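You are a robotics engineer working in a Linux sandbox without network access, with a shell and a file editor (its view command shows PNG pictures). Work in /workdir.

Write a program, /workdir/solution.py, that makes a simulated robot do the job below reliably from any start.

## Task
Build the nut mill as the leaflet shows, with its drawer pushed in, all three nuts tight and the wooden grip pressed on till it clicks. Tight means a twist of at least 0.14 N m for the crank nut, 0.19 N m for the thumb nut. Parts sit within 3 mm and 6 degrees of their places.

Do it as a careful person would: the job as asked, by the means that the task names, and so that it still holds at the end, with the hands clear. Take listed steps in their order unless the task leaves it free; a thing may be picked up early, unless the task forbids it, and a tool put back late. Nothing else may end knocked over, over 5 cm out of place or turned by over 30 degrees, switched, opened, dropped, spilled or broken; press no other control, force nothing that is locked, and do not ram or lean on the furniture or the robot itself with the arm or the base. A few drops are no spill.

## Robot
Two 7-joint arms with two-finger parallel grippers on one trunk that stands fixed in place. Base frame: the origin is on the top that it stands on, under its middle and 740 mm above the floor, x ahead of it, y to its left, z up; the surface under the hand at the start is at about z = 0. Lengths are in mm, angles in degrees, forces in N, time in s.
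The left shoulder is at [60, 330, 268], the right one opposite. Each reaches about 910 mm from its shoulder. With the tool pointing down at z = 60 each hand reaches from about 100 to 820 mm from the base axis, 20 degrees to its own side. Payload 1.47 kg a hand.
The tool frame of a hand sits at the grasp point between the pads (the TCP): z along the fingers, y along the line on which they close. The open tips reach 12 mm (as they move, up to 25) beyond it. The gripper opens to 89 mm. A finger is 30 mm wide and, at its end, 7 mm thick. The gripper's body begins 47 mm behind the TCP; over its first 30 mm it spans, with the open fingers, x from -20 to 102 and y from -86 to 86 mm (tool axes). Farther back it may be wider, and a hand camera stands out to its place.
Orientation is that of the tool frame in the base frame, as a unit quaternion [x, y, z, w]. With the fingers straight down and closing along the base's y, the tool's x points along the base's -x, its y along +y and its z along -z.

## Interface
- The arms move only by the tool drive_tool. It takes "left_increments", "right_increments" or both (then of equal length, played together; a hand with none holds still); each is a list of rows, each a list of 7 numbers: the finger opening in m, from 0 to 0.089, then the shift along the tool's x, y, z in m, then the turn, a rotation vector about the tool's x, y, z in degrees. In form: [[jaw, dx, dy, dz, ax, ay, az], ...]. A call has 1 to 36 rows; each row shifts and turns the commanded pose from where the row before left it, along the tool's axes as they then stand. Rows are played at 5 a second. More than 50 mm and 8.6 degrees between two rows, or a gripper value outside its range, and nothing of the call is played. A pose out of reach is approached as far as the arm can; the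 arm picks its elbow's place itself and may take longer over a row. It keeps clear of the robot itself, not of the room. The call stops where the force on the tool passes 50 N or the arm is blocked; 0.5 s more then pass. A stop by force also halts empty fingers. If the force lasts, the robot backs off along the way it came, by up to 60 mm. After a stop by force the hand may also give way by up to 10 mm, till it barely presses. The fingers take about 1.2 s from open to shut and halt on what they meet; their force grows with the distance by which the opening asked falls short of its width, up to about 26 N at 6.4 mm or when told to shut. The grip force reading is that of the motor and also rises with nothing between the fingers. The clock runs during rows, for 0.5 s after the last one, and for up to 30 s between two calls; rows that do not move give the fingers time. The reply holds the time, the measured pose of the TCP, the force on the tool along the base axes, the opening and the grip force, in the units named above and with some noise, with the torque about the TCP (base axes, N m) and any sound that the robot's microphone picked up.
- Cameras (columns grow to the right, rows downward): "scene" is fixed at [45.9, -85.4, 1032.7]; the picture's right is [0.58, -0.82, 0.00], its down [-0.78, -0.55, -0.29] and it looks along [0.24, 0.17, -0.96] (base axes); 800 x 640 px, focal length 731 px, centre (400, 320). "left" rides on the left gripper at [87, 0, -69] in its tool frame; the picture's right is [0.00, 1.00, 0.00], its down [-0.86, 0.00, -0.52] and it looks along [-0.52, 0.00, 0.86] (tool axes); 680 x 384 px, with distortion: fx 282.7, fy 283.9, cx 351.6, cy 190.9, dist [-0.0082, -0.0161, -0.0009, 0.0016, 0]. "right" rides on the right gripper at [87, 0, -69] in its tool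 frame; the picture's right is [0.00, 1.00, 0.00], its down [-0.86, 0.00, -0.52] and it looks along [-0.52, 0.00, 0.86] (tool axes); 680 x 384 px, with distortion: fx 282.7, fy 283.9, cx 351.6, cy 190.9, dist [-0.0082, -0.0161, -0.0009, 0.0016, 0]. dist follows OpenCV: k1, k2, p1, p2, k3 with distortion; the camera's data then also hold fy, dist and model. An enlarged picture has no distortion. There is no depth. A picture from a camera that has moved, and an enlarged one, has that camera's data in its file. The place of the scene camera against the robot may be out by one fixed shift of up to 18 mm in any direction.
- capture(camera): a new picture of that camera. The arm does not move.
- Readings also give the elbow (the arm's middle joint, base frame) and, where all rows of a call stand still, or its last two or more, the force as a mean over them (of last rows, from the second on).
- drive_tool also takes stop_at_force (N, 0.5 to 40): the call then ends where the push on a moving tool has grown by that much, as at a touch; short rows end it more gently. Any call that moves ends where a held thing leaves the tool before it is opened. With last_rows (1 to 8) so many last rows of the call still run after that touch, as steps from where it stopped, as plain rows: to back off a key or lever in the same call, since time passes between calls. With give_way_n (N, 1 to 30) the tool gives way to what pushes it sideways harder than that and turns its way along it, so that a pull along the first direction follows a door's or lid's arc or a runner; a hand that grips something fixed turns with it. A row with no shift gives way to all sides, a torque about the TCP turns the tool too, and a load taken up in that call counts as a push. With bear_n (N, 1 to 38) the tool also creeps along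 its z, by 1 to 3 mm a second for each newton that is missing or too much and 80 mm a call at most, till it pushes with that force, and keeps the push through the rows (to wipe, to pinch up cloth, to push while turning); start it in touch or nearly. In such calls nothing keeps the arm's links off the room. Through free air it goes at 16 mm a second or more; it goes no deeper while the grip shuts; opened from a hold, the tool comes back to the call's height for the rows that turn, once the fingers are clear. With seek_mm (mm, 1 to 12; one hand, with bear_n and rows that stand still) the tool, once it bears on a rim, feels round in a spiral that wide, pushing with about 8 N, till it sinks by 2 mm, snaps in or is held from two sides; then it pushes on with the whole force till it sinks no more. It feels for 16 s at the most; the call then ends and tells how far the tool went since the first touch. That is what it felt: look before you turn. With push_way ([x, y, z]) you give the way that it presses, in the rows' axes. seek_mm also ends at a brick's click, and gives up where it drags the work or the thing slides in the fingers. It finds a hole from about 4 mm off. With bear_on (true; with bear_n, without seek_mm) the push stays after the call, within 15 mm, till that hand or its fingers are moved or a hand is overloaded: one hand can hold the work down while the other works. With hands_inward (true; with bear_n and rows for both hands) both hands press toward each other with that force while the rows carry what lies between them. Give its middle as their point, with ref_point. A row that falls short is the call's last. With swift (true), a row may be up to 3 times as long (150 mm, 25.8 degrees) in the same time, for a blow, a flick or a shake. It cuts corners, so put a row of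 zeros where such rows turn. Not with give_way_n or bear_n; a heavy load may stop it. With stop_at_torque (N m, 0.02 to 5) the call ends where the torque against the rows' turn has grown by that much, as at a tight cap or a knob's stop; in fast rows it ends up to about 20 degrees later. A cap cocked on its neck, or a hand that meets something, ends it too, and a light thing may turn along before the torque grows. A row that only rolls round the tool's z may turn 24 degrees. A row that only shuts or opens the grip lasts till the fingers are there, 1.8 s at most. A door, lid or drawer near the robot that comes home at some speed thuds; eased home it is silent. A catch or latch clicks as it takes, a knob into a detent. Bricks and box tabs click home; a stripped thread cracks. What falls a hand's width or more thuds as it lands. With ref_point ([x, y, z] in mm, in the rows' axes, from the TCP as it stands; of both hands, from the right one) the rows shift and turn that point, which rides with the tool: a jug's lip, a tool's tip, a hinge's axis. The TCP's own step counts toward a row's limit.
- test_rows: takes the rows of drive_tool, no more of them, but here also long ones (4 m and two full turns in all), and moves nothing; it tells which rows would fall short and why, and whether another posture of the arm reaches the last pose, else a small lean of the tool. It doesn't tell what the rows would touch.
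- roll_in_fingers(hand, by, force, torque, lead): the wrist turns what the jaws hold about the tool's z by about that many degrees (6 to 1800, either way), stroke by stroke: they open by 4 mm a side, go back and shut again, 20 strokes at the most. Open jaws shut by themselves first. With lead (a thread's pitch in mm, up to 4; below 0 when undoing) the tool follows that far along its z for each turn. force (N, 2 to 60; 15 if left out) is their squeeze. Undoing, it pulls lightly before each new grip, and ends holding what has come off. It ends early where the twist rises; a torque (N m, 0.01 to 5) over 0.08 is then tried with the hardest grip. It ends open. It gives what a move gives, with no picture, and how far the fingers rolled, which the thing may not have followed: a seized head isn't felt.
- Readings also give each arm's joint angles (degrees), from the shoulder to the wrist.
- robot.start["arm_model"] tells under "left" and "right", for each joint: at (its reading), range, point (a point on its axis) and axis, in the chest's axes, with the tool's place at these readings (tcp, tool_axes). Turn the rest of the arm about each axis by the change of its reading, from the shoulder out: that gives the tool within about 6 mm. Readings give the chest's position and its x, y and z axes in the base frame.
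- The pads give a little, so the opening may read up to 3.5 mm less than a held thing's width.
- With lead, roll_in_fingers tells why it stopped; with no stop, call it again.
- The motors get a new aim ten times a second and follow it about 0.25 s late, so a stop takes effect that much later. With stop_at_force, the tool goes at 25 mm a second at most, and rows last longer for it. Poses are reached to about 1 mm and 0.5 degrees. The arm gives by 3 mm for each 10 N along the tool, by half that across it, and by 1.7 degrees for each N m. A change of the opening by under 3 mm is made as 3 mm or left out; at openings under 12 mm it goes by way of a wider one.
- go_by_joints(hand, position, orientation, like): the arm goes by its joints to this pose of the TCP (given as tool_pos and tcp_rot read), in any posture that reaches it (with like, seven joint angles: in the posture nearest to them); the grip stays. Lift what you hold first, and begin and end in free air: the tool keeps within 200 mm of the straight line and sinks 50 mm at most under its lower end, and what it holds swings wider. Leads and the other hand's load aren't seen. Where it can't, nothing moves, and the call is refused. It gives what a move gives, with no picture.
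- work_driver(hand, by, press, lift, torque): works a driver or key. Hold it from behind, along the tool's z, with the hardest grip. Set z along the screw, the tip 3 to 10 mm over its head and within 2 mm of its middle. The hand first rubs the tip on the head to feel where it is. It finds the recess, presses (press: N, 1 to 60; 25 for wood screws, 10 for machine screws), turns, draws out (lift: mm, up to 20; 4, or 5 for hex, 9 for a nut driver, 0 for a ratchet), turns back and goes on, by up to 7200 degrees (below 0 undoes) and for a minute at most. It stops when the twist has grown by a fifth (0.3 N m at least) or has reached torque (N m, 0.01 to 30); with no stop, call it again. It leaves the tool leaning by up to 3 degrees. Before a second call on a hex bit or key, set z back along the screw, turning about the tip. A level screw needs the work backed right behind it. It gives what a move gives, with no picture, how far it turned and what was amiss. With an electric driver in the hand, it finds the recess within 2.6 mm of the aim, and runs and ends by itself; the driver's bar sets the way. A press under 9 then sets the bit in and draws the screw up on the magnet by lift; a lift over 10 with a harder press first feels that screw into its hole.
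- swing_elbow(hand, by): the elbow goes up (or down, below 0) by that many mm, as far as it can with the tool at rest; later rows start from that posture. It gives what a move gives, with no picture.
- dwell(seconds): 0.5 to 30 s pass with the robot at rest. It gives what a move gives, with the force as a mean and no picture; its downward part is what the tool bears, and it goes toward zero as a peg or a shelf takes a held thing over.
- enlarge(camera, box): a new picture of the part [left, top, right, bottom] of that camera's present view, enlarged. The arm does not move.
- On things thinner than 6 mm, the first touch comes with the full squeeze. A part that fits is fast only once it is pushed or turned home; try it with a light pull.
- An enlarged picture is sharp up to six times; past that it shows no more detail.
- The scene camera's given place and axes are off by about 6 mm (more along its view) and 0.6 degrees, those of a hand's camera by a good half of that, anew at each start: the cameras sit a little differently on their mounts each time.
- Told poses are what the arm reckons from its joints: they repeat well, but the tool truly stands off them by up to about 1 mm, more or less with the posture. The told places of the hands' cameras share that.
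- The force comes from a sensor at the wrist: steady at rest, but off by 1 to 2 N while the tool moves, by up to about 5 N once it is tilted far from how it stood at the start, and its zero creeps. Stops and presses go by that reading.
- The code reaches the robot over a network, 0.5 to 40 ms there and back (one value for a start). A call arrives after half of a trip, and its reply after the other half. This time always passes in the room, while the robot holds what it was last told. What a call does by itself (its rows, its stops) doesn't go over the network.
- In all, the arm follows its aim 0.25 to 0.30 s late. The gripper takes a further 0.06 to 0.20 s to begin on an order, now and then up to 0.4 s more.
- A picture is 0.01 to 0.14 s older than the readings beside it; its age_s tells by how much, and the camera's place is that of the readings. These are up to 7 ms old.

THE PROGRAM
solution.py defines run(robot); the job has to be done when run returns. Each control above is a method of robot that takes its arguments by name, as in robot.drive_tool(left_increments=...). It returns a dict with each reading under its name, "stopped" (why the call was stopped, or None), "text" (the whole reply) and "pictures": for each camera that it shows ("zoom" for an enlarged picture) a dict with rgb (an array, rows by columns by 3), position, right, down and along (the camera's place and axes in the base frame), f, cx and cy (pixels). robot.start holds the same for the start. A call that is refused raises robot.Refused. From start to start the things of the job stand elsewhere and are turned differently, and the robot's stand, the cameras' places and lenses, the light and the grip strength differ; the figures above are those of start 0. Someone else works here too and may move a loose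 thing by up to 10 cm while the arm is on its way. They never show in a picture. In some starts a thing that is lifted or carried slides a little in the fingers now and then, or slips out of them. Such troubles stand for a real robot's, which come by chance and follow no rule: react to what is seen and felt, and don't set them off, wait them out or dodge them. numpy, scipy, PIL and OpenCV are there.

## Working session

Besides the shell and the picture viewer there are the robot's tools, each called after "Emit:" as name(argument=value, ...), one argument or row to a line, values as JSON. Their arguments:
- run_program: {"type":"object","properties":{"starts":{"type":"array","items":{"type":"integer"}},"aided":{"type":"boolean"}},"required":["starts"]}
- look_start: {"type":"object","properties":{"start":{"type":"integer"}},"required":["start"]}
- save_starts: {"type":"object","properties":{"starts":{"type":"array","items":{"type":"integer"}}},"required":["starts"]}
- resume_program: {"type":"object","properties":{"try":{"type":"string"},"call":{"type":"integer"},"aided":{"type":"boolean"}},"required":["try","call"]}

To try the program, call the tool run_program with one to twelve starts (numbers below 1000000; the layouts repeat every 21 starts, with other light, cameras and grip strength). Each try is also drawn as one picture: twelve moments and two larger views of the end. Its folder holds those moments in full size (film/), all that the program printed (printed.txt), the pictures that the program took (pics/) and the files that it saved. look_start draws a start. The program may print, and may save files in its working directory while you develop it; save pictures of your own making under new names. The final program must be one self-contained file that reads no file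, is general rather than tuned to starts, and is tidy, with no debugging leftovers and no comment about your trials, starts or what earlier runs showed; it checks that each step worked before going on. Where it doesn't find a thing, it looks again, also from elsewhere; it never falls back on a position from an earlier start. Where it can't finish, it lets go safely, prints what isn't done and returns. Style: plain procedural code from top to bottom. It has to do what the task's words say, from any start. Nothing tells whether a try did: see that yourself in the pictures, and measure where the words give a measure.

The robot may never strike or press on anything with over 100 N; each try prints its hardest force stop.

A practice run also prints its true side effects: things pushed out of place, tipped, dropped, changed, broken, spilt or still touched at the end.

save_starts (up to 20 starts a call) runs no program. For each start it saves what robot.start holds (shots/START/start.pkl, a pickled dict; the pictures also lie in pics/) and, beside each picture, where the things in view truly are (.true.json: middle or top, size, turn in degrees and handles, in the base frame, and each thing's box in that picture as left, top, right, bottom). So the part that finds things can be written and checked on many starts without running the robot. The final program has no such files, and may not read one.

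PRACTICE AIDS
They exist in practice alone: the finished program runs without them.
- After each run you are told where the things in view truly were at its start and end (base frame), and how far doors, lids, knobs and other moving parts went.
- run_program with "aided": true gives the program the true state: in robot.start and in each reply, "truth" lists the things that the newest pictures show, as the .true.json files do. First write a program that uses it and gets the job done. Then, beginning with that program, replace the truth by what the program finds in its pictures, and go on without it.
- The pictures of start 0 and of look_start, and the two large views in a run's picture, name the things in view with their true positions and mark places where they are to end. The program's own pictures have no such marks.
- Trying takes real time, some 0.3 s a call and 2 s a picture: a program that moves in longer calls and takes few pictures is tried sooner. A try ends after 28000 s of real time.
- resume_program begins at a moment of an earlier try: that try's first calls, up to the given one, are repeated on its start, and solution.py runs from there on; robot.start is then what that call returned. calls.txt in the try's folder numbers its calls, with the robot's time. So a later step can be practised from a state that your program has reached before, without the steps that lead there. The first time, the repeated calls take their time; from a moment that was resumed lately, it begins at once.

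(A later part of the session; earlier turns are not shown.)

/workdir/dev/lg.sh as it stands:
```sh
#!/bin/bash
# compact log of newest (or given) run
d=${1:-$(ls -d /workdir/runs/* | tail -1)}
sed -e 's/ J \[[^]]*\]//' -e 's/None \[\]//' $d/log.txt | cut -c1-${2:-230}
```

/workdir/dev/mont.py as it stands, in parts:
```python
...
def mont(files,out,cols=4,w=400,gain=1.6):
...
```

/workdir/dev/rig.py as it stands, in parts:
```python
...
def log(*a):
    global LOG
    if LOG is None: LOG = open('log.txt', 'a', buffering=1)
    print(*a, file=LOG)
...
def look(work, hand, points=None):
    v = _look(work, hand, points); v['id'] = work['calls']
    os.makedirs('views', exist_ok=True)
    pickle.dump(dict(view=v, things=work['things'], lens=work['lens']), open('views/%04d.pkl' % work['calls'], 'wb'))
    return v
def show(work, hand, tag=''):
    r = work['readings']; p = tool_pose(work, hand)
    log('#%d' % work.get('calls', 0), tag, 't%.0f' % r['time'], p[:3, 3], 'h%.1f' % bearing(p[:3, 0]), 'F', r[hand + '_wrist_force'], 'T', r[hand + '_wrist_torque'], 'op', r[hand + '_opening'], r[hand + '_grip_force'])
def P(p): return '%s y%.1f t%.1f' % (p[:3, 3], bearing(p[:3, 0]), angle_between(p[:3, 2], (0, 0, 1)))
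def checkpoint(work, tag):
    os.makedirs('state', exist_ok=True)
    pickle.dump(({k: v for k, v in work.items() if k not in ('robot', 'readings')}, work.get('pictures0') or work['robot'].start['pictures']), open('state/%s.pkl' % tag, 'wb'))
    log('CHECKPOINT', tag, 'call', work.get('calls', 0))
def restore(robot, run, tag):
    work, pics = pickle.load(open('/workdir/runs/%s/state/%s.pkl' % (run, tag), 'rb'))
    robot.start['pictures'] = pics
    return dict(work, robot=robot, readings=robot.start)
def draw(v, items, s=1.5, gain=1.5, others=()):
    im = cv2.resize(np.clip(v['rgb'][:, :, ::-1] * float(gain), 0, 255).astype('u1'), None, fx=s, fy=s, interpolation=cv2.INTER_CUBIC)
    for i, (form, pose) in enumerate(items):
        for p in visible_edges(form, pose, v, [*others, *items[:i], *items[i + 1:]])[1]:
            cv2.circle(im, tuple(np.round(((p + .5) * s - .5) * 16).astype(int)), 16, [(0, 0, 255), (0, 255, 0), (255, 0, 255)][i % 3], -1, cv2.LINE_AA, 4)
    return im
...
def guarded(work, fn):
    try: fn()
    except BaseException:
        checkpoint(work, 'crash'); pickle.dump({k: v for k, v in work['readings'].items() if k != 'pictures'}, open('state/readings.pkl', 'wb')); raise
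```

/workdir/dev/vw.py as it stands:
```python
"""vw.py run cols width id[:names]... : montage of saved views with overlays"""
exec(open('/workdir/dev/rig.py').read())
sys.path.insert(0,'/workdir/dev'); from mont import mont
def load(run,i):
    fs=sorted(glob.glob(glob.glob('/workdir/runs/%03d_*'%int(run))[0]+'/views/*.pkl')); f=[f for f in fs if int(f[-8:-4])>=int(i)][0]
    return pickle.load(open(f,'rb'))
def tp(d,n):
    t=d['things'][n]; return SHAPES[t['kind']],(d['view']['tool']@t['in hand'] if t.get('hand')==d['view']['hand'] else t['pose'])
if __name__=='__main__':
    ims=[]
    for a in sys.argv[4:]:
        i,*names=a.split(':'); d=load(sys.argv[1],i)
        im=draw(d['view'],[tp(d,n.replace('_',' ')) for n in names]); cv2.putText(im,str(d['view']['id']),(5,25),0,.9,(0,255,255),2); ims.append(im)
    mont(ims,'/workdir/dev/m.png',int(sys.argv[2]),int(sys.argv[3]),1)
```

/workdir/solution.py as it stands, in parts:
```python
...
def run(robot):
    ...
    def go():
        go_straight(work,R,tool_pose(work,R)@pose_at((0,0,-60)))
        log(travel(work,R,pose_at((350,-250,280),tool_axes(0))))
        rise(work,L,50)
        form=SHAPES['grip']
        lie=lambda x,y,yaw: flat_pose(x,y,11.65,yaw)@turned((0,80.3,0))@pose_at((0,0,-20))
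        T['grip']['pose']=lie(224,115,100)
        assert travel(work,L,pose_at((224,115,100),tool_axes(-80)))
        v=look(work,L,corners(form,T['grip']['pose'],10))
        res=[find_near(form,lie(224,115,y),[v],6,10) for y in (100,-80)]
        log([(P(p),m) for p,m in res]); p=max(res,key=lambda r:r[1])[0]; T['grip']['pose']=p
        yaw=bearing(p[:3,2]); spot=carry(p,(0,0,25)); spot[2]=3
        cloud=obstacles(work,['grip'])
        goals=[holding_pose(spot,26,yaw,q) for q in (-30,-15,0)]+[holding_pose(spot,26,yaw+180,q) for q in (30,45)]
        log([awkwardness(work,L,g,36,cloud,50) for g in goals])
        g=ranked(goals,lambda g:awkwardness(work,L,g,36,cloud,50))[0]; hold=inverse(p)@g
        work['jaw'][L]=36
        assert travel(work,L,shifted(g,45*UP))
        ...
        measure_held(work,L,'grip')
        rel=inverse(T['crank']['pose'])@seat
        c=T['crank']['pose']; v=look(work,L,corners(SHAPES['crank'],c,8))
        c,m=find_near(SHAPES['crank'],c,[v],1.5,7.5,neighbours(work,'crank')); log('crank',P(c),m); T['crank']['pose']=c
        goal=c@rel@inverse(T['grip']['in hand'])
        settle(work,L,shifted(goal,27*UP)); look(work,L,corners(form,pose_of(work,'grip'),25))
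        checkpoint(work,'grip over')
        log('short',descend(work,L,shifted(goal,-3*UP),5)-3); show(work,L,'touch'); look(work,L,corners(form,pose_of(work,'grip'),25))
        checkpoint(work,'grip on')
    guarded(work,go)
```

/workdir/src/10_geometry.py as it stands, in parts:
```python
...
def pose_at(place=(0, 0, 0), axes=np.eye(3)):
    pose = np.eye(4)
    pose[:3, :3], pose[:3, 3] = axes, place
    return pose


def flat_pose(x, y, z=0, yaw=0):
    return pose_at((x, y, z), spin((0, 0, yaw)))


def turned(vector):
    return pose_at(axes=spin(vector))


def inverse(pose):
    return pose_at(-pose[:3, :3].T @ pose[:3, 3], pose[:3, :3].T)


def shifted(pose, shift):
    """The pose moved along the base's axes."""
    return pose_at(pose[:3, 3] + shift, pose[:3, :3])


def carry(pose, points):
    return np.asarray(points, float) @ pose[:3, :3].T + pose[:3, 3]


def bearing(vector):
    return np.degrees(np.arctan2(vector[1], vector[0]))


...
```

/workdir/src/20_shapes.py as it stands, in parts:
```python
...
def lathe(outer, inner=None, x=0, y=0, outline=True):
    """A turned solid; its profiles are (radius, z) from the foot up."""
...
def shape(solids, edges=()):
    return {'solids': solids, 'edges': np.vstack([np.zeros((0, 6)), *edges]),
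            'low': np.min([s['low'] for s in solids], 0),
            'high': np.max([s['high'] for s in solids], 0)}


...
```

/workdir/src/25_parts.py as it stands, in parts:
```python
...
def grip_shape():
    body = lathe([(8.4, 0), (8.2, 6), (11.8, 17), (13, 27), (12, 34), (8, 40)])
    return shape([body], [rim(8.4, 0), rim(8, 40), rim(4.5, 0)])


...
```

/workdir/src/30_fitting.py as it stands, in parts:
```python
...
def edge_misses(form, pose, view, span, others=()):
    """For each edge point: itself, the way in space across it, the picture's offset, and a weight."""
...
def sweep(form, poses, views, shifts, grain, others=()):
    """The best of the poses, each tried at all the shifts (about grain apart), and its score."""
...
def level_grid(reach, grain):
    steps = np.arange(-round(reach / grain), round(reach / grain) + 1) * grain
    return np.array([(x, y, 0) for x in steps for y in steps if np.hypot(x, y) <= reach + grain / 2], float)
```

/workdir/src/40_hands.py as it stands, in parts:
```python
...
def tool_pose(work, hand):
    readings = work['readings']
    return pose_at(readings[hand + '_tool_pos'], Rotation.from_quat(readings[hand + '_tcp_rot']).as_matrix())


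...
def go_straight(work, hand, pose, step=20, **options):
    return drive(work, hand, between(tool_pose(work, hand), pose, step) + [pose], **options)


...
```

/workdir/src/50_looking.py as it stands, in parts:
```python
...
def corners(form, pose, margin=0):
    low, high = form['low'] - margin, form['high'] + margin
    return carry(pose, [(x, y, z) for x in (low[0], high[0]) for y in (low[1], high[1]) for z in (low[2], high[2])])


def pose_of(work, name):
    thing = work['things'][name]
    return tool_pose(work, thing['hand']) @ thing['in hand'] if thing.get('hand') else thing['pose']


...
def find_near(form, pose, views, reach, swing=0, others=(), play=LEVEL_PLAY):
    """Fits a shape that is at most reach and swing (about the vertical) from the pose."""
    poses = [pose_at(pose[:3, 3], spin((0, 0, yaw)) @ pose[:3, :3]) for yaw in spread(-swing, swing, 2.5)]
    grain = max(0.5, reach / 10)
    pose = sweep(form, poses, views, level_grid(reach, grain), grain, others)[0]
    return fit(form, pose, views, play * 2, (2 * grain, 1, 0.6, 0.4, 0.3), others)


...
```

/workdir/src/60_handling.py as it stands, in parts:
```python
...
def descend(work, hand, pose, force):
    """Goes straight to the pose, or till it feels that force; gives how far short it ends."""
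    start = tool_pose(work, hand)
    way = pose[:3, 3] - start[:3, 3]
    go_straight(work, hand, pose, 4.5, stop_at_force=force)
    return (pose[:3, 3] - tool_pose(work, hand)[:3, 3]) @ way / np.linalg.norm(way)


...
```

```bash
cd /workdir; dev/lg.sh; ls $(ls -d runs/* | tail -1)/views | tr '\n' ' '
```

```text
True
[('[223.1   99.05   8.28] y109.9 t80.3', np.float64(0.09150581915610133)), ('[217.27 140.12   8.28] y-90.2 t80.3', np.float64(0.15978548029765524))]
[np.float64(3.0936610435632153), np.float64(1.8357218771034904), np.float64(0.5831237079465945), np.float64(5.157331684692039), np.float64(6.457692752848718)]
   measure grip [219.14 139.94   8.28] y-95.2 t80.3 moved [ 1.88 -0.17 -0.  ] match 0.17
16.247212845544823
#549 gripped t1056 [218.9 110.7  50.5] h-90.4 F [-3.4, -3.6, 14.5] T [-0.25, 0.13, -0.03] op 0.0 22.0
   held grip d [0. 0. 0.] 0.00 free [0. 0. 0.] [0. 0. 0.] 0.00
   #551 drive_tool: stopped in row 3 (left hand): the held thing left the tool; the commanded pose is now the measured one
   held grip d [0. 0. 0.] 0.00 free [0. 0. 0.] [0. 0. 0.] 0.00
CHECKPOINT grip held call 552
#554 over t1064 [458.8 171.4 242.4] h-1.7 F [1.2, 0.6, -0.8] T [0.05, -0.1, -0.1] op 0.0 22.6
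   held grip d [0. 0. 0.] 0.00 free [0. 0. 0.] [0. 0. 0.] 0.00
crank [452.5 244.5 159.5] y-82.5 t0.0 0.0
CHECKPOINT grip over call 560
short -3.1700476787338
#561 touch t1070 [446.8 171.5 193.4] h-6.6 F [1.3, 0.7, -1.0] T [0.02, -0.12, -0.14] op 0.0 22.7
CHECKPOINT grip on call 562
0539.pkl 0542.pkl 0550.pkl 0552.pkl 0555.pkl 0556.pkl 0560.pkl 0562.pkl 
```

```bash
cd /workdir; python dev/vw.py 24 2 800 539:grip 542:grip 555 560:crank
```

```text
(no output)
```

View /workdir/dev/m.png

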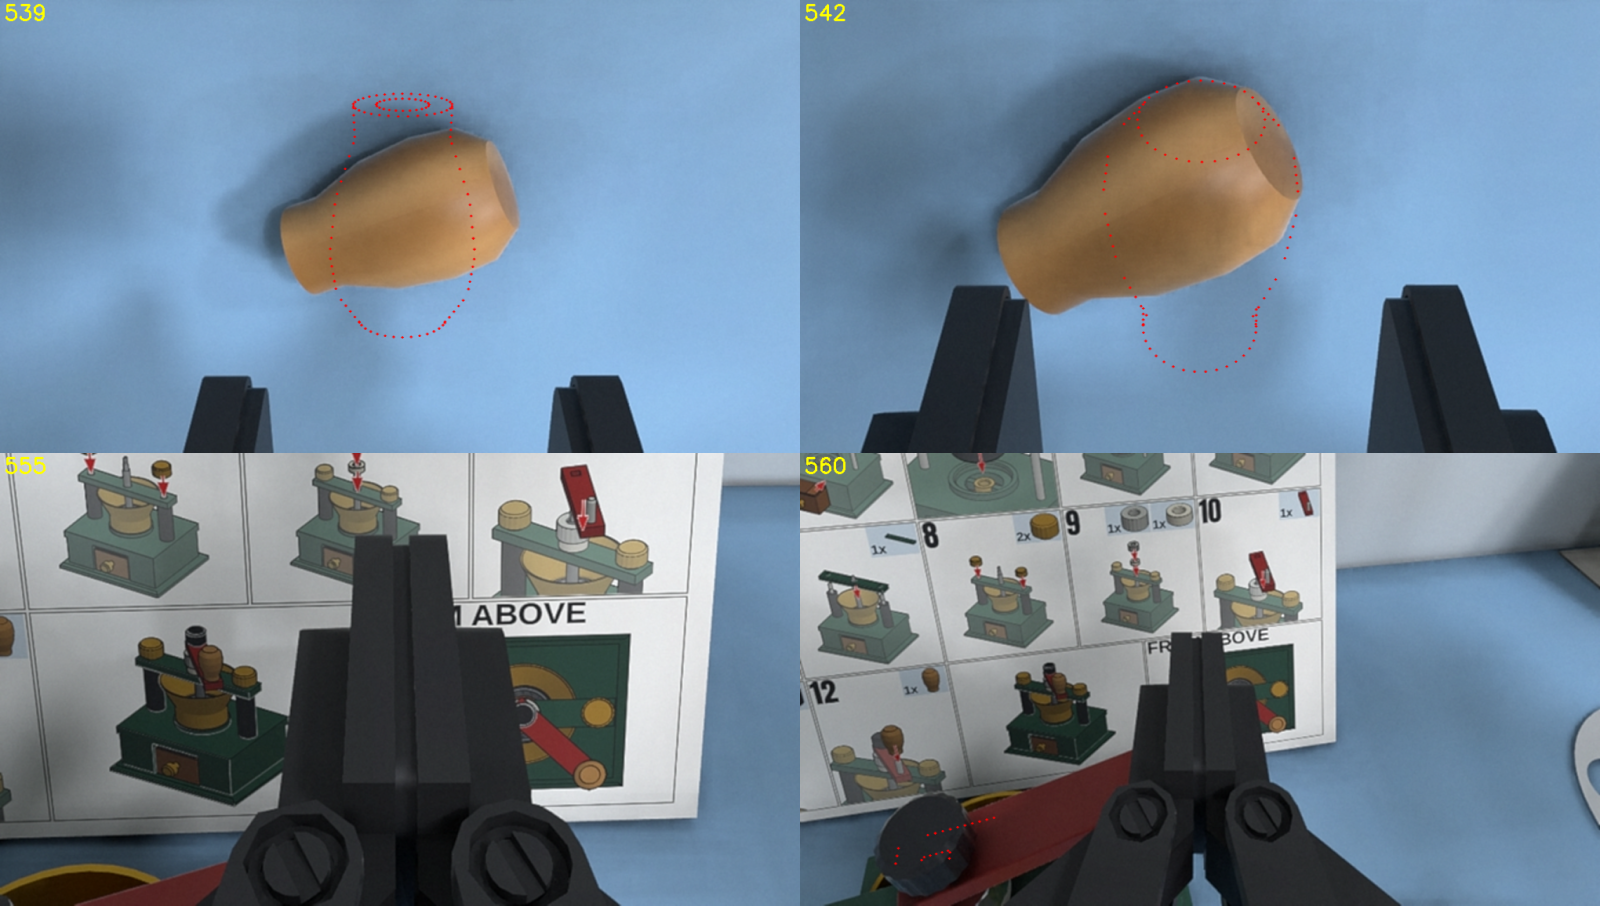

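```bash
cd /workdir; cat > /tmp/g.py <<'E'
exec(open('/workdir/dev/vw.py').read().split("if __name__")[0])
from scipy.optimize import least_squares
vs=[load(24,i)['view'] for i in (539,542)]
form=SHAPES['grip']
lie=lambda x,y,yaw: flat_pose(x,y,11.65,yaw)@turned((0,81.5,0))@pose_at((0,0,-20))
t=time.time()
p,s=sweep(form,[lie(224,115,y) for y in range(0,360,10)],vs,level_grid(6,1.5),1.5); print(P(p),s,time.time()-t)
p,m=fit(form,p,vs,np.array([2,2,1,2,2,5.]),(3,2,1,.6,.4)); print(P(p),m,bearing(p[:3,2]))
def mk(x):
    prof=[(x[0],0),(x[1],x[2]),(x[3],x[4]),(x[5],x[6]),(x[7],x[8]),(x[9],40)]
    return shape([lathe(prof)],[rim(x[0],0),rim(x[9],40),rim(4.5,0)])
x=np.array([8.4,8.2,6,11.8,17,13,27,12,34,8.])
for span in (1.5,1,.6,.5,.4):
    p,m=fit(mk(x),p,vs,np.array([2,2,.3,1,1,5.]),(span,))
    pts,ways,off,w=map(np.concatenate,zip(*(edge_misses(mk(x),p,v,span) for v in vs)))
    q=carry(inverse(p),pts+ways*off[:,None]); side=(q[:,2]>.3)&(q[:,2]<39.7)&(w>.5)
    r=np.linalg.norm(q[:,:2],axis=1)
    f=lambda x: np.r_[np.interp(q[side,2],[0,x[2],x[4],x[6],x[8],40],x[[0,1,3,5,7,9]])-r[side],(x-x0)*.05]
    x0=x.copy(); x=least_squares(f,x,loss='soft_l1',f_scale=.2).x; print(x,m,P(p))
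mont([draw(v,[(mk(x),p)]) for v in vs],'/workdir/dev/m.png',2,800,1)
E
python /tmp/g.py
```

```text
[239.15 129.21   8.69] y-140.0 t81.5 0.5964795453614464 0.2835719585418701
[240.55 127.73   8.36] y-143.4 t81.7 0.6663940004948972 -144.2244393218394
[ 8.1   8.48  6.95 11.82 15.99 13.06 27.08 11.86 34.68  7.86] 0.8721527440582644 [240.7  127.63   8.32] y-144.0 t82.2
[ 7.94  8.78  7.53 11.99 16.77 13.03 27.06 11.97 34.48  7.87] 0.8569510637973595 [240.84 127.53   8.33] y-144.4 t82.4
[ 7.78  8.8   7.66 11.97 16.7  13.03 27.15 11.96 34.44  7.94] 0.817773570631464 [240.93 127.46   8.33] y-144.6 t82.5
[ 7.63  8.85  7.84 11.97 16.77 13.04 27.1  12.02 34.43  7.95] 0.7840282639018933 [241.01 127.43   8.33] y-144.8 t82.6
[ 7.55  8.89  8.   11.96 16.68 13.04 27.16 12.04 34.4   7.97] 0.7516077014754076 [241.05 127.42   8.33] y-144.9 t82.6
```

View /workdir/dev/m.png

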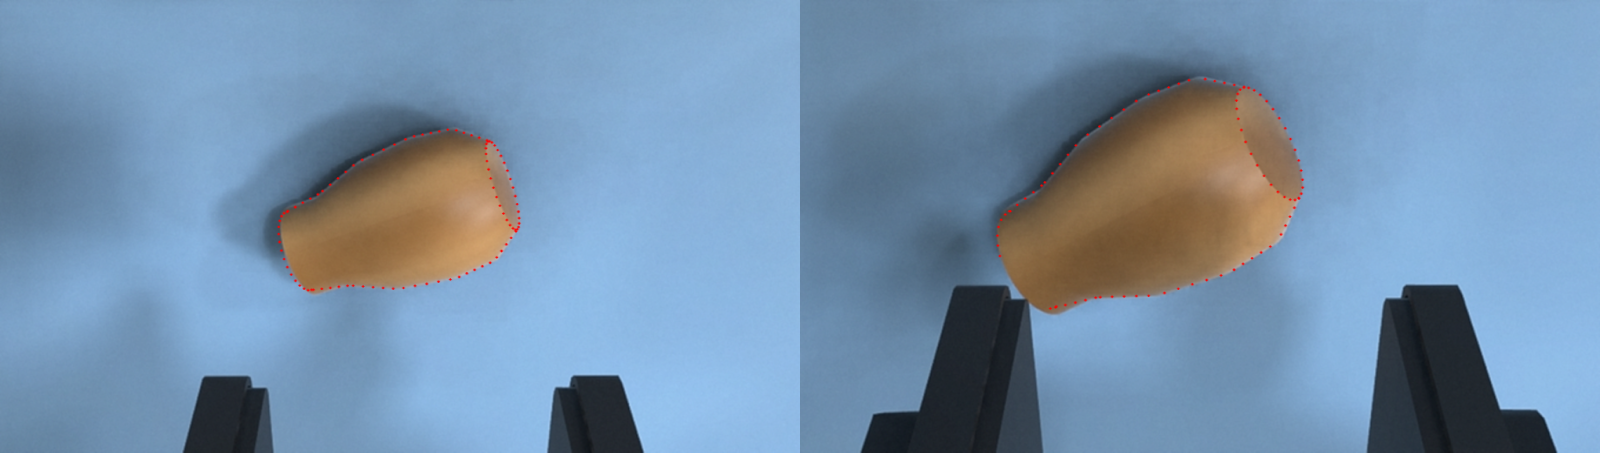

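```bash
cd /workdir; python - <<'E'
import re
s=open('src/25_parts.py').read()
s=s.replace("lathe([(8.4, 0), (8.2, 6), (11.8, 17), (13, 27), (12, 34), (8, 40)])","lathe([(8, 0), (8.9, 8), (12, 17), (13, 27), (12, 34.3), (8, 40)])").replace("[rim(8.4, 0), rim(8, 40)","[rim(8, 0), rim(8, 40)")
open('src/25_parts.py','w').write(s)
s=open('solution.py').read()
s=s.replace("flat_pose(x,y,11.65,yaw)@turned((0,80.3,0))","flat_pose(x,y,11.3,yaw)@turned((0,82,0))")
s=s.replace("res=[find_near(form,lie(224,115,y),[v],6,10) for y in (100,-80)]","res=[find_near(form,sweep(form,[lie(224,115,y) for y in range(0,360,10)],[v],level_grid(6,1.5),1.5)[0],[v],3,5)]")
s=s.replace("        checkpoint(work,'grip on')\n","""        checkpoint(work,'grip on')
        for f in (10,15,20):
            log('short',descend(work,L,shifted(goal,-12*UP),f)-12); show(work,L,'press'); look(work,L,corners(form,pose_of(work,'grip'),25))
        checkpoint(work,'grip pressed')
""")
open('solution.py','w').write(s)
E
```

```text
(no output)
```

Emit:
resume_program(
  try="023_start10",
  call=532,
  aided=true,
)

```text
start 10: the program ran to its end; ended at 1080 s after 38 calls; force stops 0; side effects: mill grip is still touched; picture: runs/025_start10/film.png
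truly, at the start (base frame, mm): mill body middle [451.0, 245.0, 73.0], turned -82.0 degrees; meal drawer middle [136.0, 474.0, 19.0], turned 9.0 degrees; burr ring middle [453.0, 432.0, 12.0], turned 79.0 degrees; cone shaft middle [428.0, 26.0, 73.0], turned -102.0 degrees; brass hopper middle [326.0, 568.0, 26.0], turned 12.0 degrees; bridge bar middle [384.0, 36.0, 23.0], turned -102.0 degrees; nylon bush middle [166.0, 93.0, 5.0], turned 10.0 degrees; knurled collar middle [261.0, 258.0, 8.0], turned 97.0 degrees; crank arm middle [216.0, 25.0, 16.0], turned 142.0 degrees; long spacer middle [345.0, 222.0, 30.0], turned 20.0 degrees; long spacer middle [314.0, 343.0, 30.0], turned -157.0 degrees; wooden grip middle [224.0, 115.0, 12.0], turned 100.0 degrees; crank nut middle [270.0, 165.0, 9.0], turned 154.0 degrees; thumb nut middle [145.0, 174.0, 9.0], turned 145.0 degrees; thumb nut middle [238.0, 358.0, 9.0], turned 164.0 degrees; parts board middle [387.0, 35.0, 9.0], turned -102.0 degrees
truly, at the end (base frame, mm): mill body middle [453.0, 246.0, 73.0], turned -82.0 degrees; meal drawer middle [434.0, 242.0, 29.0], turned -82.0 degrees; burr ring middle [453.0, 246.0, 76.0], turned 7.0 degrees; cone shaft middle [454.0, 245.0, 119.0], turned 92.0 degrees; brass hopper middle [452.0, 246.0, 96.0], turned 68.0 degrees; bridge bar middle [453.0, 246.0, 129.0], turned -82.0 degrees; nylon bush middle [454.0, 245.0, 139.0], turned -42.0 degrees; knurled collar middle [454.0, 244.0, 151.0], turned 32.0 degrees; crank arm middle [466.0, 208.0, 174.0], turned -73.0 degrees; long spacer middle [445.0, 303.0, 94.0], turned -83.0 degrees; long spacer middle [461.0, 189.0, 94.0], turned 112.0 degrees; wooden grip middle [478.0, 170.0, 188.0], turned -163.0 degrees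; crank nut middle [455.0, 243.0, 179.0], turned -5.0 degrees; thumb nut middle [461.0, 188.0, 143.0], turned -128.0 degrees; thumb nut middle [329.0, 400.0, 9.0], turned -90.0 degrees; leaflet middle [645.0, 264.0, 135.0], turned -89.0 degrees
```

```bash
cd /workdir; dev/lg.sh; ls $(ls -d runs/* | tail -1)/views | tr '\n' ' '
```

```text
True
[('[240.94 126.87   8.52] y-145.0 t82.0', np.float64(0.6009840147310562))]
[np.float64(3.415585985431613), np.float64(2.161981127916742), np.float64(0.912344548001766), np.float64(3.38871986164839), np.float64(4.66725493904527)]
   measure grip [240.96 127.42   8.52] y-145.4 t82.0 moved [ 0.02  0.55 -0.  ] match 0.71
-0.04283211432325921
#549 gripped t1057 [220.7 113.4  27.7] h-145.4 F [0.9, 0.5, 1.0] T [-0.06, 0.12, 0.0] op 25.6 28.0
   held grip d [0.24 0.17 0.  ] 0.51 free [ 0.29 -0.3  -0.27] [ 0.03 -0.32  0.83] 0.61
   held grip d [-0.03  0.04 -0.  ] 0.69 free [-0.14  0.1  -0.04] [ 0.   -0.29 -0.09] 0.72
CHECKPOINT grip held call 552
#554 over t1068 [457.6 172.  240.4] h4.4 F [1.0, 0.9, -1.1] T [0.04, -0.13, -0.15] op 25.6 28.2
   held grip d [-0.01  0.02 -0.08] 0.71 free [-0.14  0.07 -0.01] [-0.01 -0.11 -0.09] 0.71
crank [453.73 243.17 159.5 ] y-72.8 t0.0 0.4819019408547791
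CHECKPOINT grip over call 562
short -0.7464616342253514
#563 touch t1076 [461.4 170.4 195.2] h8.5 F [1.0, 1.0, 0.2] T [0.09, -0.16, -0.08] op 25.6 27.8
CHECKPOINT grip on call 564
short -2.991363781392492
#565 press t1077 [461.8 169.6 192.9] h13.0 F [0.6, 1.2, -0.9] T [0.06, -0.11, -0.1] op 25.6 27.9
short -2.792681247021271
#567 press t1078 [463.1 170.  192.9] h14.3 F [0.6, 2.0, 1.4] T [0.05, -0.13, -0.04] op 25.6 27.8
short -5.168984828049288
#569 press t1080 [462.8 169.1 190.4] h11.1 F [0.8, 4.9, 13.5] T [0.05, -0.34, -0.06] op 25.6 28.2
CHECKPOINT grip pressed call 570
0539.pkl 0542.pkl 0550.pkl 0552.pkl 0555.pkl 0556.pkl 0562.pkl 0564.pkl 0566.pkl 0568.pkl 0570.pkl 
```

```bash
cd /workdir; tail -12 runs/025_start10/calls.txt | cut -c1-250; python dev/vw.py 25 3 600 555:grip 556:crank 562:grip 564 566 570
cat > solution.py <<'E'
exec(open('/workdir/dev/rig.py').read()); exec(open('/workdir/dev/exp.py').read())
def run(robot):
    work=restore(robot,'025_start10','grip over'); L='left'; R='right'; T=work['things']
    def go():
        p=tool_pose(work,L)
        for d in list(range(18,36,1)):
            go_straight(work,L,shifted(p,-d*UP)); r=work['readings']; log(d,tool_pose(work,L)[:3,3],r['left_wrist_force'],r['left_wrist_torque'],r['left_opening'])
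            if r['left_wrist_force'][2]>30: break
        log(r['text']); log(list(r.keys()))
        look(work,L,corners(SHAPES['grip'],pose_of(work,'grip'),25))
        checkpoint(work,'pressed')
    guarded(work,go)
E
```

```text
559 1071.1 s drive_tool
560 1072.1 s drive_tool
561 1073.0 s drive_tool
562 1073.1 s enlarge
563 1075.5 s drive_tool
564 1075.5 s enlarge
565 1076.7 s drive_tool
566 1076.7 s enlarge
567 1078.3 s drive_tool
568 1078.3 s enlarge
569 1079.7 s drive_tool
570 1079.7 s enlarge
```

View /workdir/dev/m.png

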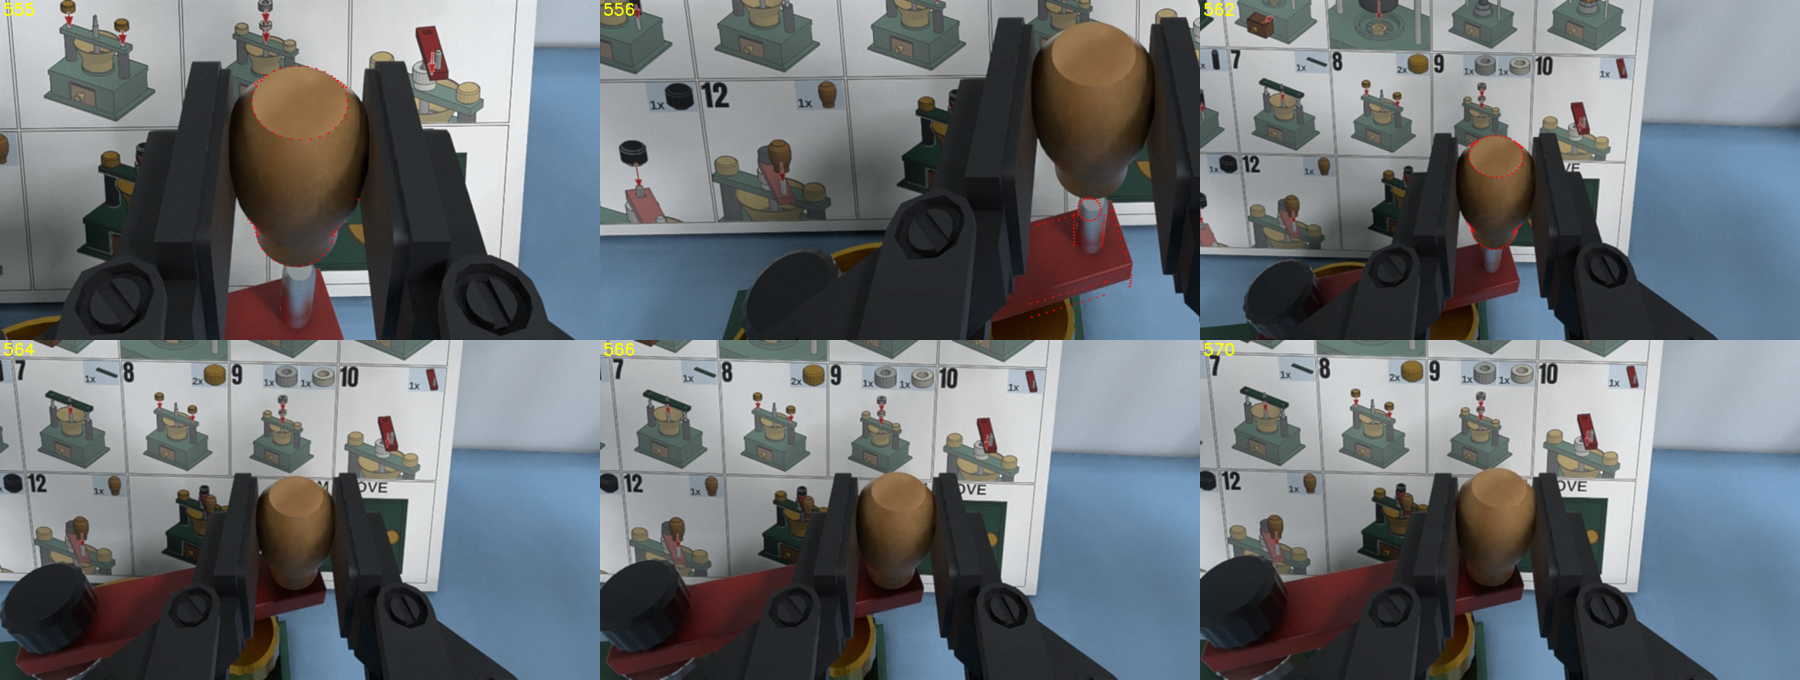

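Emit:
resume_program(
  try="025_start10",
  call=562,
  aided=true,
)

```text
start 10: the program ran to its end; ended at 1090 s after 19 calls; force stops 0; side effects: mill grip is still touched; picture: runs/026_start10/film.png
truly, at the start (base frame, mm): mill body middle [451.0, 245.0, 73.0], turned -82.0 degrees; meal drawer middle [136.0, 474.0, 19.0], turned 9.0 degrees; burr ring middle [453.0, 432.0, 12.0], turned 79.0 degrees; cone shaft middle [428.0, 26.0, 73.0], turned -102.0 degrees; brass hopper middle [326.0, 568.0, 26.0], turned 12.0 degrees; bridge bar middle [384.0, 36.0, 23.0], turned -102.0 degrees; nylon bush middle [166.0, 93.0, 5.0], turned 10.0 degrees; knurled collar middle [261.0, 258.0, 8.0], turned 97.0 degrees; crank arm middle [216.0, 25.0, 16.0], turned 142.0 degrees; long spacer middle [345.0, 222.0, 30.0], turned 20.0 degrees; long spacer middle [314.0, 343.0, 30.0], turned -157.0 degrees; wooden grip middle [224.0, 115.0, 12.0], turned 100.0 degrees; crank nut middle [270.0, 165.0, 9.0], turned 154.0 degrees; thumb nut middle [145.0, 174.0, 9.0], turned 145.0 degrees; thumb nut middle [238.0, 358.0, 9.0], turned 164.0 degrees; parts board middle [387.0, 35.0, 9.0], turned -102.0 degrees
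truly, at the end (base frame, mm): mill body middle [453.0, 246.0, 73.0], turned -82.0 degrees; meal drawer middle [434.0, 242.0, 29.0], turned -82.0 degrees; burr ring middle [453.0, 246.0, 76.0], turned 7.0 degrees; cone shaft middle [454.0, 245.0, 119.0], turned 91.0 degrees; brass hopper middle [452.0, 246.0, 96.0], turned 68.0 degrees; bridge bar middle [453.0, 245.0, 129.0], turned -82.0 degrees; nylon bush middle [454.0, 245.0, 139.0], turned -42.0 degrees; knurled collar middle [454.0, 244.0, 151.0], turned 32.0 degrees; crank arm middle [465.0, 207.0, 174.0], turned -75.0 degrees; long spacer middle [445.0, 303.0, 94.0], turned -83.0 degrees; long spacer middle [461.0, 189.0, 94.0], turned 112.0 degrees; wooden grip middle [475.0, 170.0, 187.0], turned -165.0 degrees; crank nut middle [455.0, 243.0, 179.0], turned -6.0 degrees; thumb nut middle [461.0, 188.0, 143.0], turned -128.0 degrees; thumb nut middle [329.0, 400.0, 9.0], turned -90.0 degrees; leaflet middle [645.0, 264.0, 135.0], turned -89.0 degrees
```

```bash
cd /workdir; dev/lg.sh
```

```text
18 [460.4 170.  204.9] [0.9, 0.7, -1.0] [0.05, -0.09, -0.1] 25.6
19 [460.4 170.  203.9] [1.1, 0.7, -0.9] [0.06, -0.09, -0.08] 25.6
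20 [460.4 170.  203.9] [1.2, 0.6, -1.1] [0.05, -0.12, -0.09] 25.6
21 [460.4 170.  201.2] [1.3, 0.9, -0.9] [0.05, -0.09, -0.14] 25.6
22 [460.4 170.  201.3] [1.0, 0.6, -0.9] [0.06, -0.1, -0.09] 25.6
23 [460.4 170.2 200.4] [1.4, 0.6, -0.9] [0.05, -0.09, -0.09] 25.6
24 [460.4 170.3 199.4] [1.2, 0.6, -1.0] [0.06, -0.11, -0.1] 25.6
25 [460.5 170.7 198. ] [1.2, 0.2, -0.8] [0.05, -0.11, -0.11] 25.6
26 [460.4 170.5 196.8] [1.1, 0.1, -1.3] [0.06, -0.14, -0.06] 25.6
27 [459.8 170.3 195.9] [1.2, 1.5, -0.7] [0.07, -0.09, -0.08] 25.6
28 [461.  170.2 195.5] [0.2, 2.6, -0.1] [0.12, -0.08, 0.01] 25.6
29 [460.6 170.1 195.1] [0.8, 2.8, 1.0] [0.14, -0.12, 0.0] 25.6
30 [460.9 169.9 194.3] [0.4, 2.9, 4.9] [0.16, -0.18, -0.04] 25.6
31 [460.9 169.4 194. ] [0.7, 3.0, 7.7] [0.12, -0.23, -0.05] 25.6
32 [460.9 169.3 193.6] [1.4, 1.9, 11.4] [0.05, -0.26, -0.1] 25.6
33 [461.5 169.1 191.8] [1.2, 0.5, 14.0] [0.03, -0.31, -0.09] 25.6
34 [460.6 169.1 189.3] [1.9, -0.6, 13.9] [0.04, -0.34, -0.07] 25.6
   #580 drive_tool: heard: snap
35 [460.5 169.2 188.2] [3.0, -2.2, 13.0] [0.02, -0.33, -0.19] 25.6
time: 1090.5
left_tool_pos: [460.5, 169.2, 188.2]
left_tcp_rot: [0.75, 0.017, 0.662, -0.006]
left_wrist_force: [3.0, -2.2, 13.0]
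left_wrist_torque: [0.02, -0.33, -0.19]
left_opening: 25.6
left_grip_force: 28.1
left_joint angles: [63.0, -11.2, -22.5, 165.1, -132.7, 67.7, 159.3]
left_elbow: [73.9, 347.9, 565.1]
right_tool_pos: [348.4, -249.8, 278.6]
right_tcp_rot: [1.0, 0.001, 0.004, -0.001]
right_wrist_force: [0.2, -0.1, 0.5]
right_wrist_torque: [0.04, 0.0, 0.0]
right_opening: 25.6
right_grip_force: 0.1
right_joint angles: [-11.4, -38.9, 20.7, 140.1, 13.2, 76.8, 2.0]
right_elbow: [-79.0, -283.0, 526.9]
left joints allow a turn about the tool's z of: [330.0, -10.0]
chest position: [0.2, 0.1, 268.0]
chest axes: [[1.0, 0.0, 0.0002], [0.0, 1.0, 0.0001], [-0.0002, -0.0001, 1.0]]
heard: snap
['stopped', 'text', 'time', 'left_tool_pos', 'left_tcp_rot', 'left_wrist_force', 'left_wrist_torque', 'left_opening', 'left_grip_force', 'left_joint angles', 'left_elbow', 'right_tool_pos', 'right_tcp_rot', 'right_wrist_force', 'r
CHECKPOINT pressed call 581
```

```bash
cd /workdir
cat dev/ov.py; python - <<'E'
import json,glob,collections
for s in (0,4,7):
    seen={}
    for c in ('scene','left','right'):
        for o in json.load(open(f'/workdir/shots/{s}/pics/000_{c}.true.json'))['things']: seen[(o['name'],tuple(o['centre']))]=o
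    print(s,[(o['name'],o['centre'],o['size'],o['yaw']) for o in seen.values() if o['name'] not in ('mill body','meal drawer','burr ring','cone shaft','brass hopper','bridge bar','nylon bush','knurled collar','crank arm','long spacer','wooden grip','crank nut','thumb nut')])
E
```

```text
import pickle,json,numpy as np,cv2
ims=[]
for i in range(20):
    s=pickle.load(open(f'shots/{i}/start.pkl','rb'))
    im=s['pictures']['scene']['rgb'][:,:,::-1].copy()
    cv2.putText(im,str(i),(10,40),0,1.4,(0,255,255),3)
    ims.append(im)
    p=s['pictures']['scene']
    print(i,im.shape,p['position'],p['along'],p['f'],s['left_tool_pos'],s['right_tool_pos'],s['pictures']['left']['f'],s['pictures']['left']['rgb'].shape, s['chest position'])
for k in range(5):
    cv2.imwrite(f'dev/ov{k}.png',np.vstack([np.hstack(ims[4*k:4*k+2]),np.hstack(ims[4*k+2:4*k+4])]))
T={}
for i in range(20):
    seen={}
    for c in ['scene','left','right']:
        for t in json.load(open(f'shots/{i}/pics/000_{c}.true.json'))['things']:
            seen[(t['name'],tuple(t['centre']))]=t
    for (n,c),t in seen.items(): T.setdefault(n,[]).append((i,t['centre'],t['size'],t['yaw'],t['tilt'],t['foot_top_z']))
for n,v in T.items():
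    print(n)
    for a in v: print('   ',a)
0 [('parts board', [467.0, -149.0, 9.0], [180.0, 124.0, 18.0], -93.0)]
4 [('kulfi mould', [321.0, 26.0, 43.0], [44.0, 44.0, 85.0], 90.0)]
7 [('kulfi mould', [271.0, -24.0, 43.0], [44.0, 44.0, 85.0], 90.0), ('six-hole deck', [418.0, -35.0, 11.0], [184.0, 184.0, 22.0], -90.0)]
```

```bash
cd /workdir; python - <<'E'
import pickle,json,numpy as np,cv2,sys
sys.path.insert(0,'dev'); from mont import mont
ims=[]
for i in range(20):
    s=pickle.load(open(f'shots/{i}/start.pkl','rb')); p=s['pictures']['scene']
    print(i,np.round(p['position']),s['left_tool_pos'],s['right_tool_pos'],np.round(s['left_joint angles']).astype(int),np.round(s['right_joint angles']).astype(int))
    im=p['rgb'][:,:,::-1].copy(); cv2.putText(im,str(i),(10,50),0,1.8,(0,255,255),4); ims.append(im)
mont(ims,'dev/m.png',5,390,1.3)
E
```

```text
0 [  46.  -85. 1033.] [416.6, 201.3, 280.4] [446.6, -122.0, 279.3] [  42  -20  -19  127   -7   72 -154] [  41   -8  -12  117   -2   71 -150]
1 [ -32. -348.  899.] [361.7, 149.7, 318.8] [353.4, -169.3, 351.5] [  45  -26  -12  126   -5   79 -144] [  63  -32  -25  122  -13   87 -138]
2 [ 150. -169.  783.] [67.9, 730.3, 269.3] [461.0, 38.9, 270.3] [-88 -15  -1 125   0  69  91] [  36   13    7   93   -2   73 -136]
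3 [ 108.  -68. 1012.] [402.9, 350.5, 345.6] [462.2, -13.4, 361.9] [-101  -69   47  117   48  114  125] [  26    8   13   86   -2   87 -141]
4 [-115. -242.  721.] [68.0, 730.3, 322.3] [461.7, 33.7, 340.5] [-87 -15  -2 117   0  78  92] [  36   13    7   82   -2   84 -137]
5 [ 52.  -2. 881.] [68.8, 730.2, 339.9] [388.6, 49.9, 329.2] [-87 -15  -2 114   0  81  92] [  46    5    4   95    0   81 -130]
6 [ 124. -119.  948.] [185.9, 710.4, 262.5] [462.4, 19.6, 329.1] [-70 -14  -2 126   0  68 109] [  32   11   10   87   -2   82 -138]
7 [-27.   6. 897.] [402.1, 530.8, 350.6] [390.2, 32.3, 306.0] [-62 -18  27 113   8  83 142] [  42    2    5  102    0   76 -132]
8 [-80.  15. 773.] [427.0, 266.9, 267.8] [386.7, -62.1, 280.3] [  29  -21  -17  130   -7   70 -164] [  38  -11    1  120    0   71 -141]
9 [ 128.   77. 1012.] [407.4, 340.6, 316.9] [383.2, -81.7, 367.8] [-49 -33  36 126  19  82 160] [  43  -13   -5  108   -1   85 -141]
10 [-108. -285.  718.] [418.3, 485.3, 312.8] [498.8, -29.2, 277.2] [-29 -17   5 121   2  77 155] [   8   12   29   96   -6   74 -141]
11 [  92.  -19. 1009.] [351.3, 172.7, 332.2] [370.9, -124.8, 366.2] [  36  -29   -6  127   -3   82 -149] [  59  -22  -20  114   -7   86 -140]
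12 [ 113.  681. 1016.] [68.2, 730.7, 312.2] [317.3, 45.1, 372.8] [-87 -15  -2 119   0  76  92] [  51   -4    5   98    0   86 -125]
13 [-143. -290.  896.] [342.8, 189.0, 372.7] [445.2, -127.0, 281.3] [  34  -31   -5  121   -3   89 -150] [  48   -9  -19  117   -3   71 -150]
14 [  59.  265. 1052.] [68.1, 730.2, 373.7] [462.0, 30.3, 310.0] [-86 -14  -2 108   0  86  92] [  34   12    9   89   -2   79 -137]
15 [105. -49. 883.] [405.0, 496.6, 329.1] [462.4, 18.2, 331.9] [-44 -19  15 119   5  80 150] [  36   11    6   87   -1   83 -138]
16 [ -39. -403.  974.] [314.0, 432.2, 373.1] [549.7, -330.4, 216.0] [-48 -41  16 126  10  94 145] [ 105  -37  -89  111  -39   73 -152]
17 [  96.  -63. 1050.] [368.9, 131.8, 311.0] [417.3, -199.8, 295.5] [  46  -22  -11  125   -4   77 -143] [  80  -32  -48  124  -23   79 -139]
18 [-177. -319.  700.] [392.4, 315.9, 342.1] [462.4, -12.1, 305.8] [  45  -35  -31  124  -17   87 -160] [  29    7   10   96   -1   77 -141]
19 [ -31. -274.  896.] [454.7, 453.7, 291.5] [462.9, -6.7, 362.7] [-72 -20  47 119  15  75 150] [  28    8   12   85   -2   87 -140]
```

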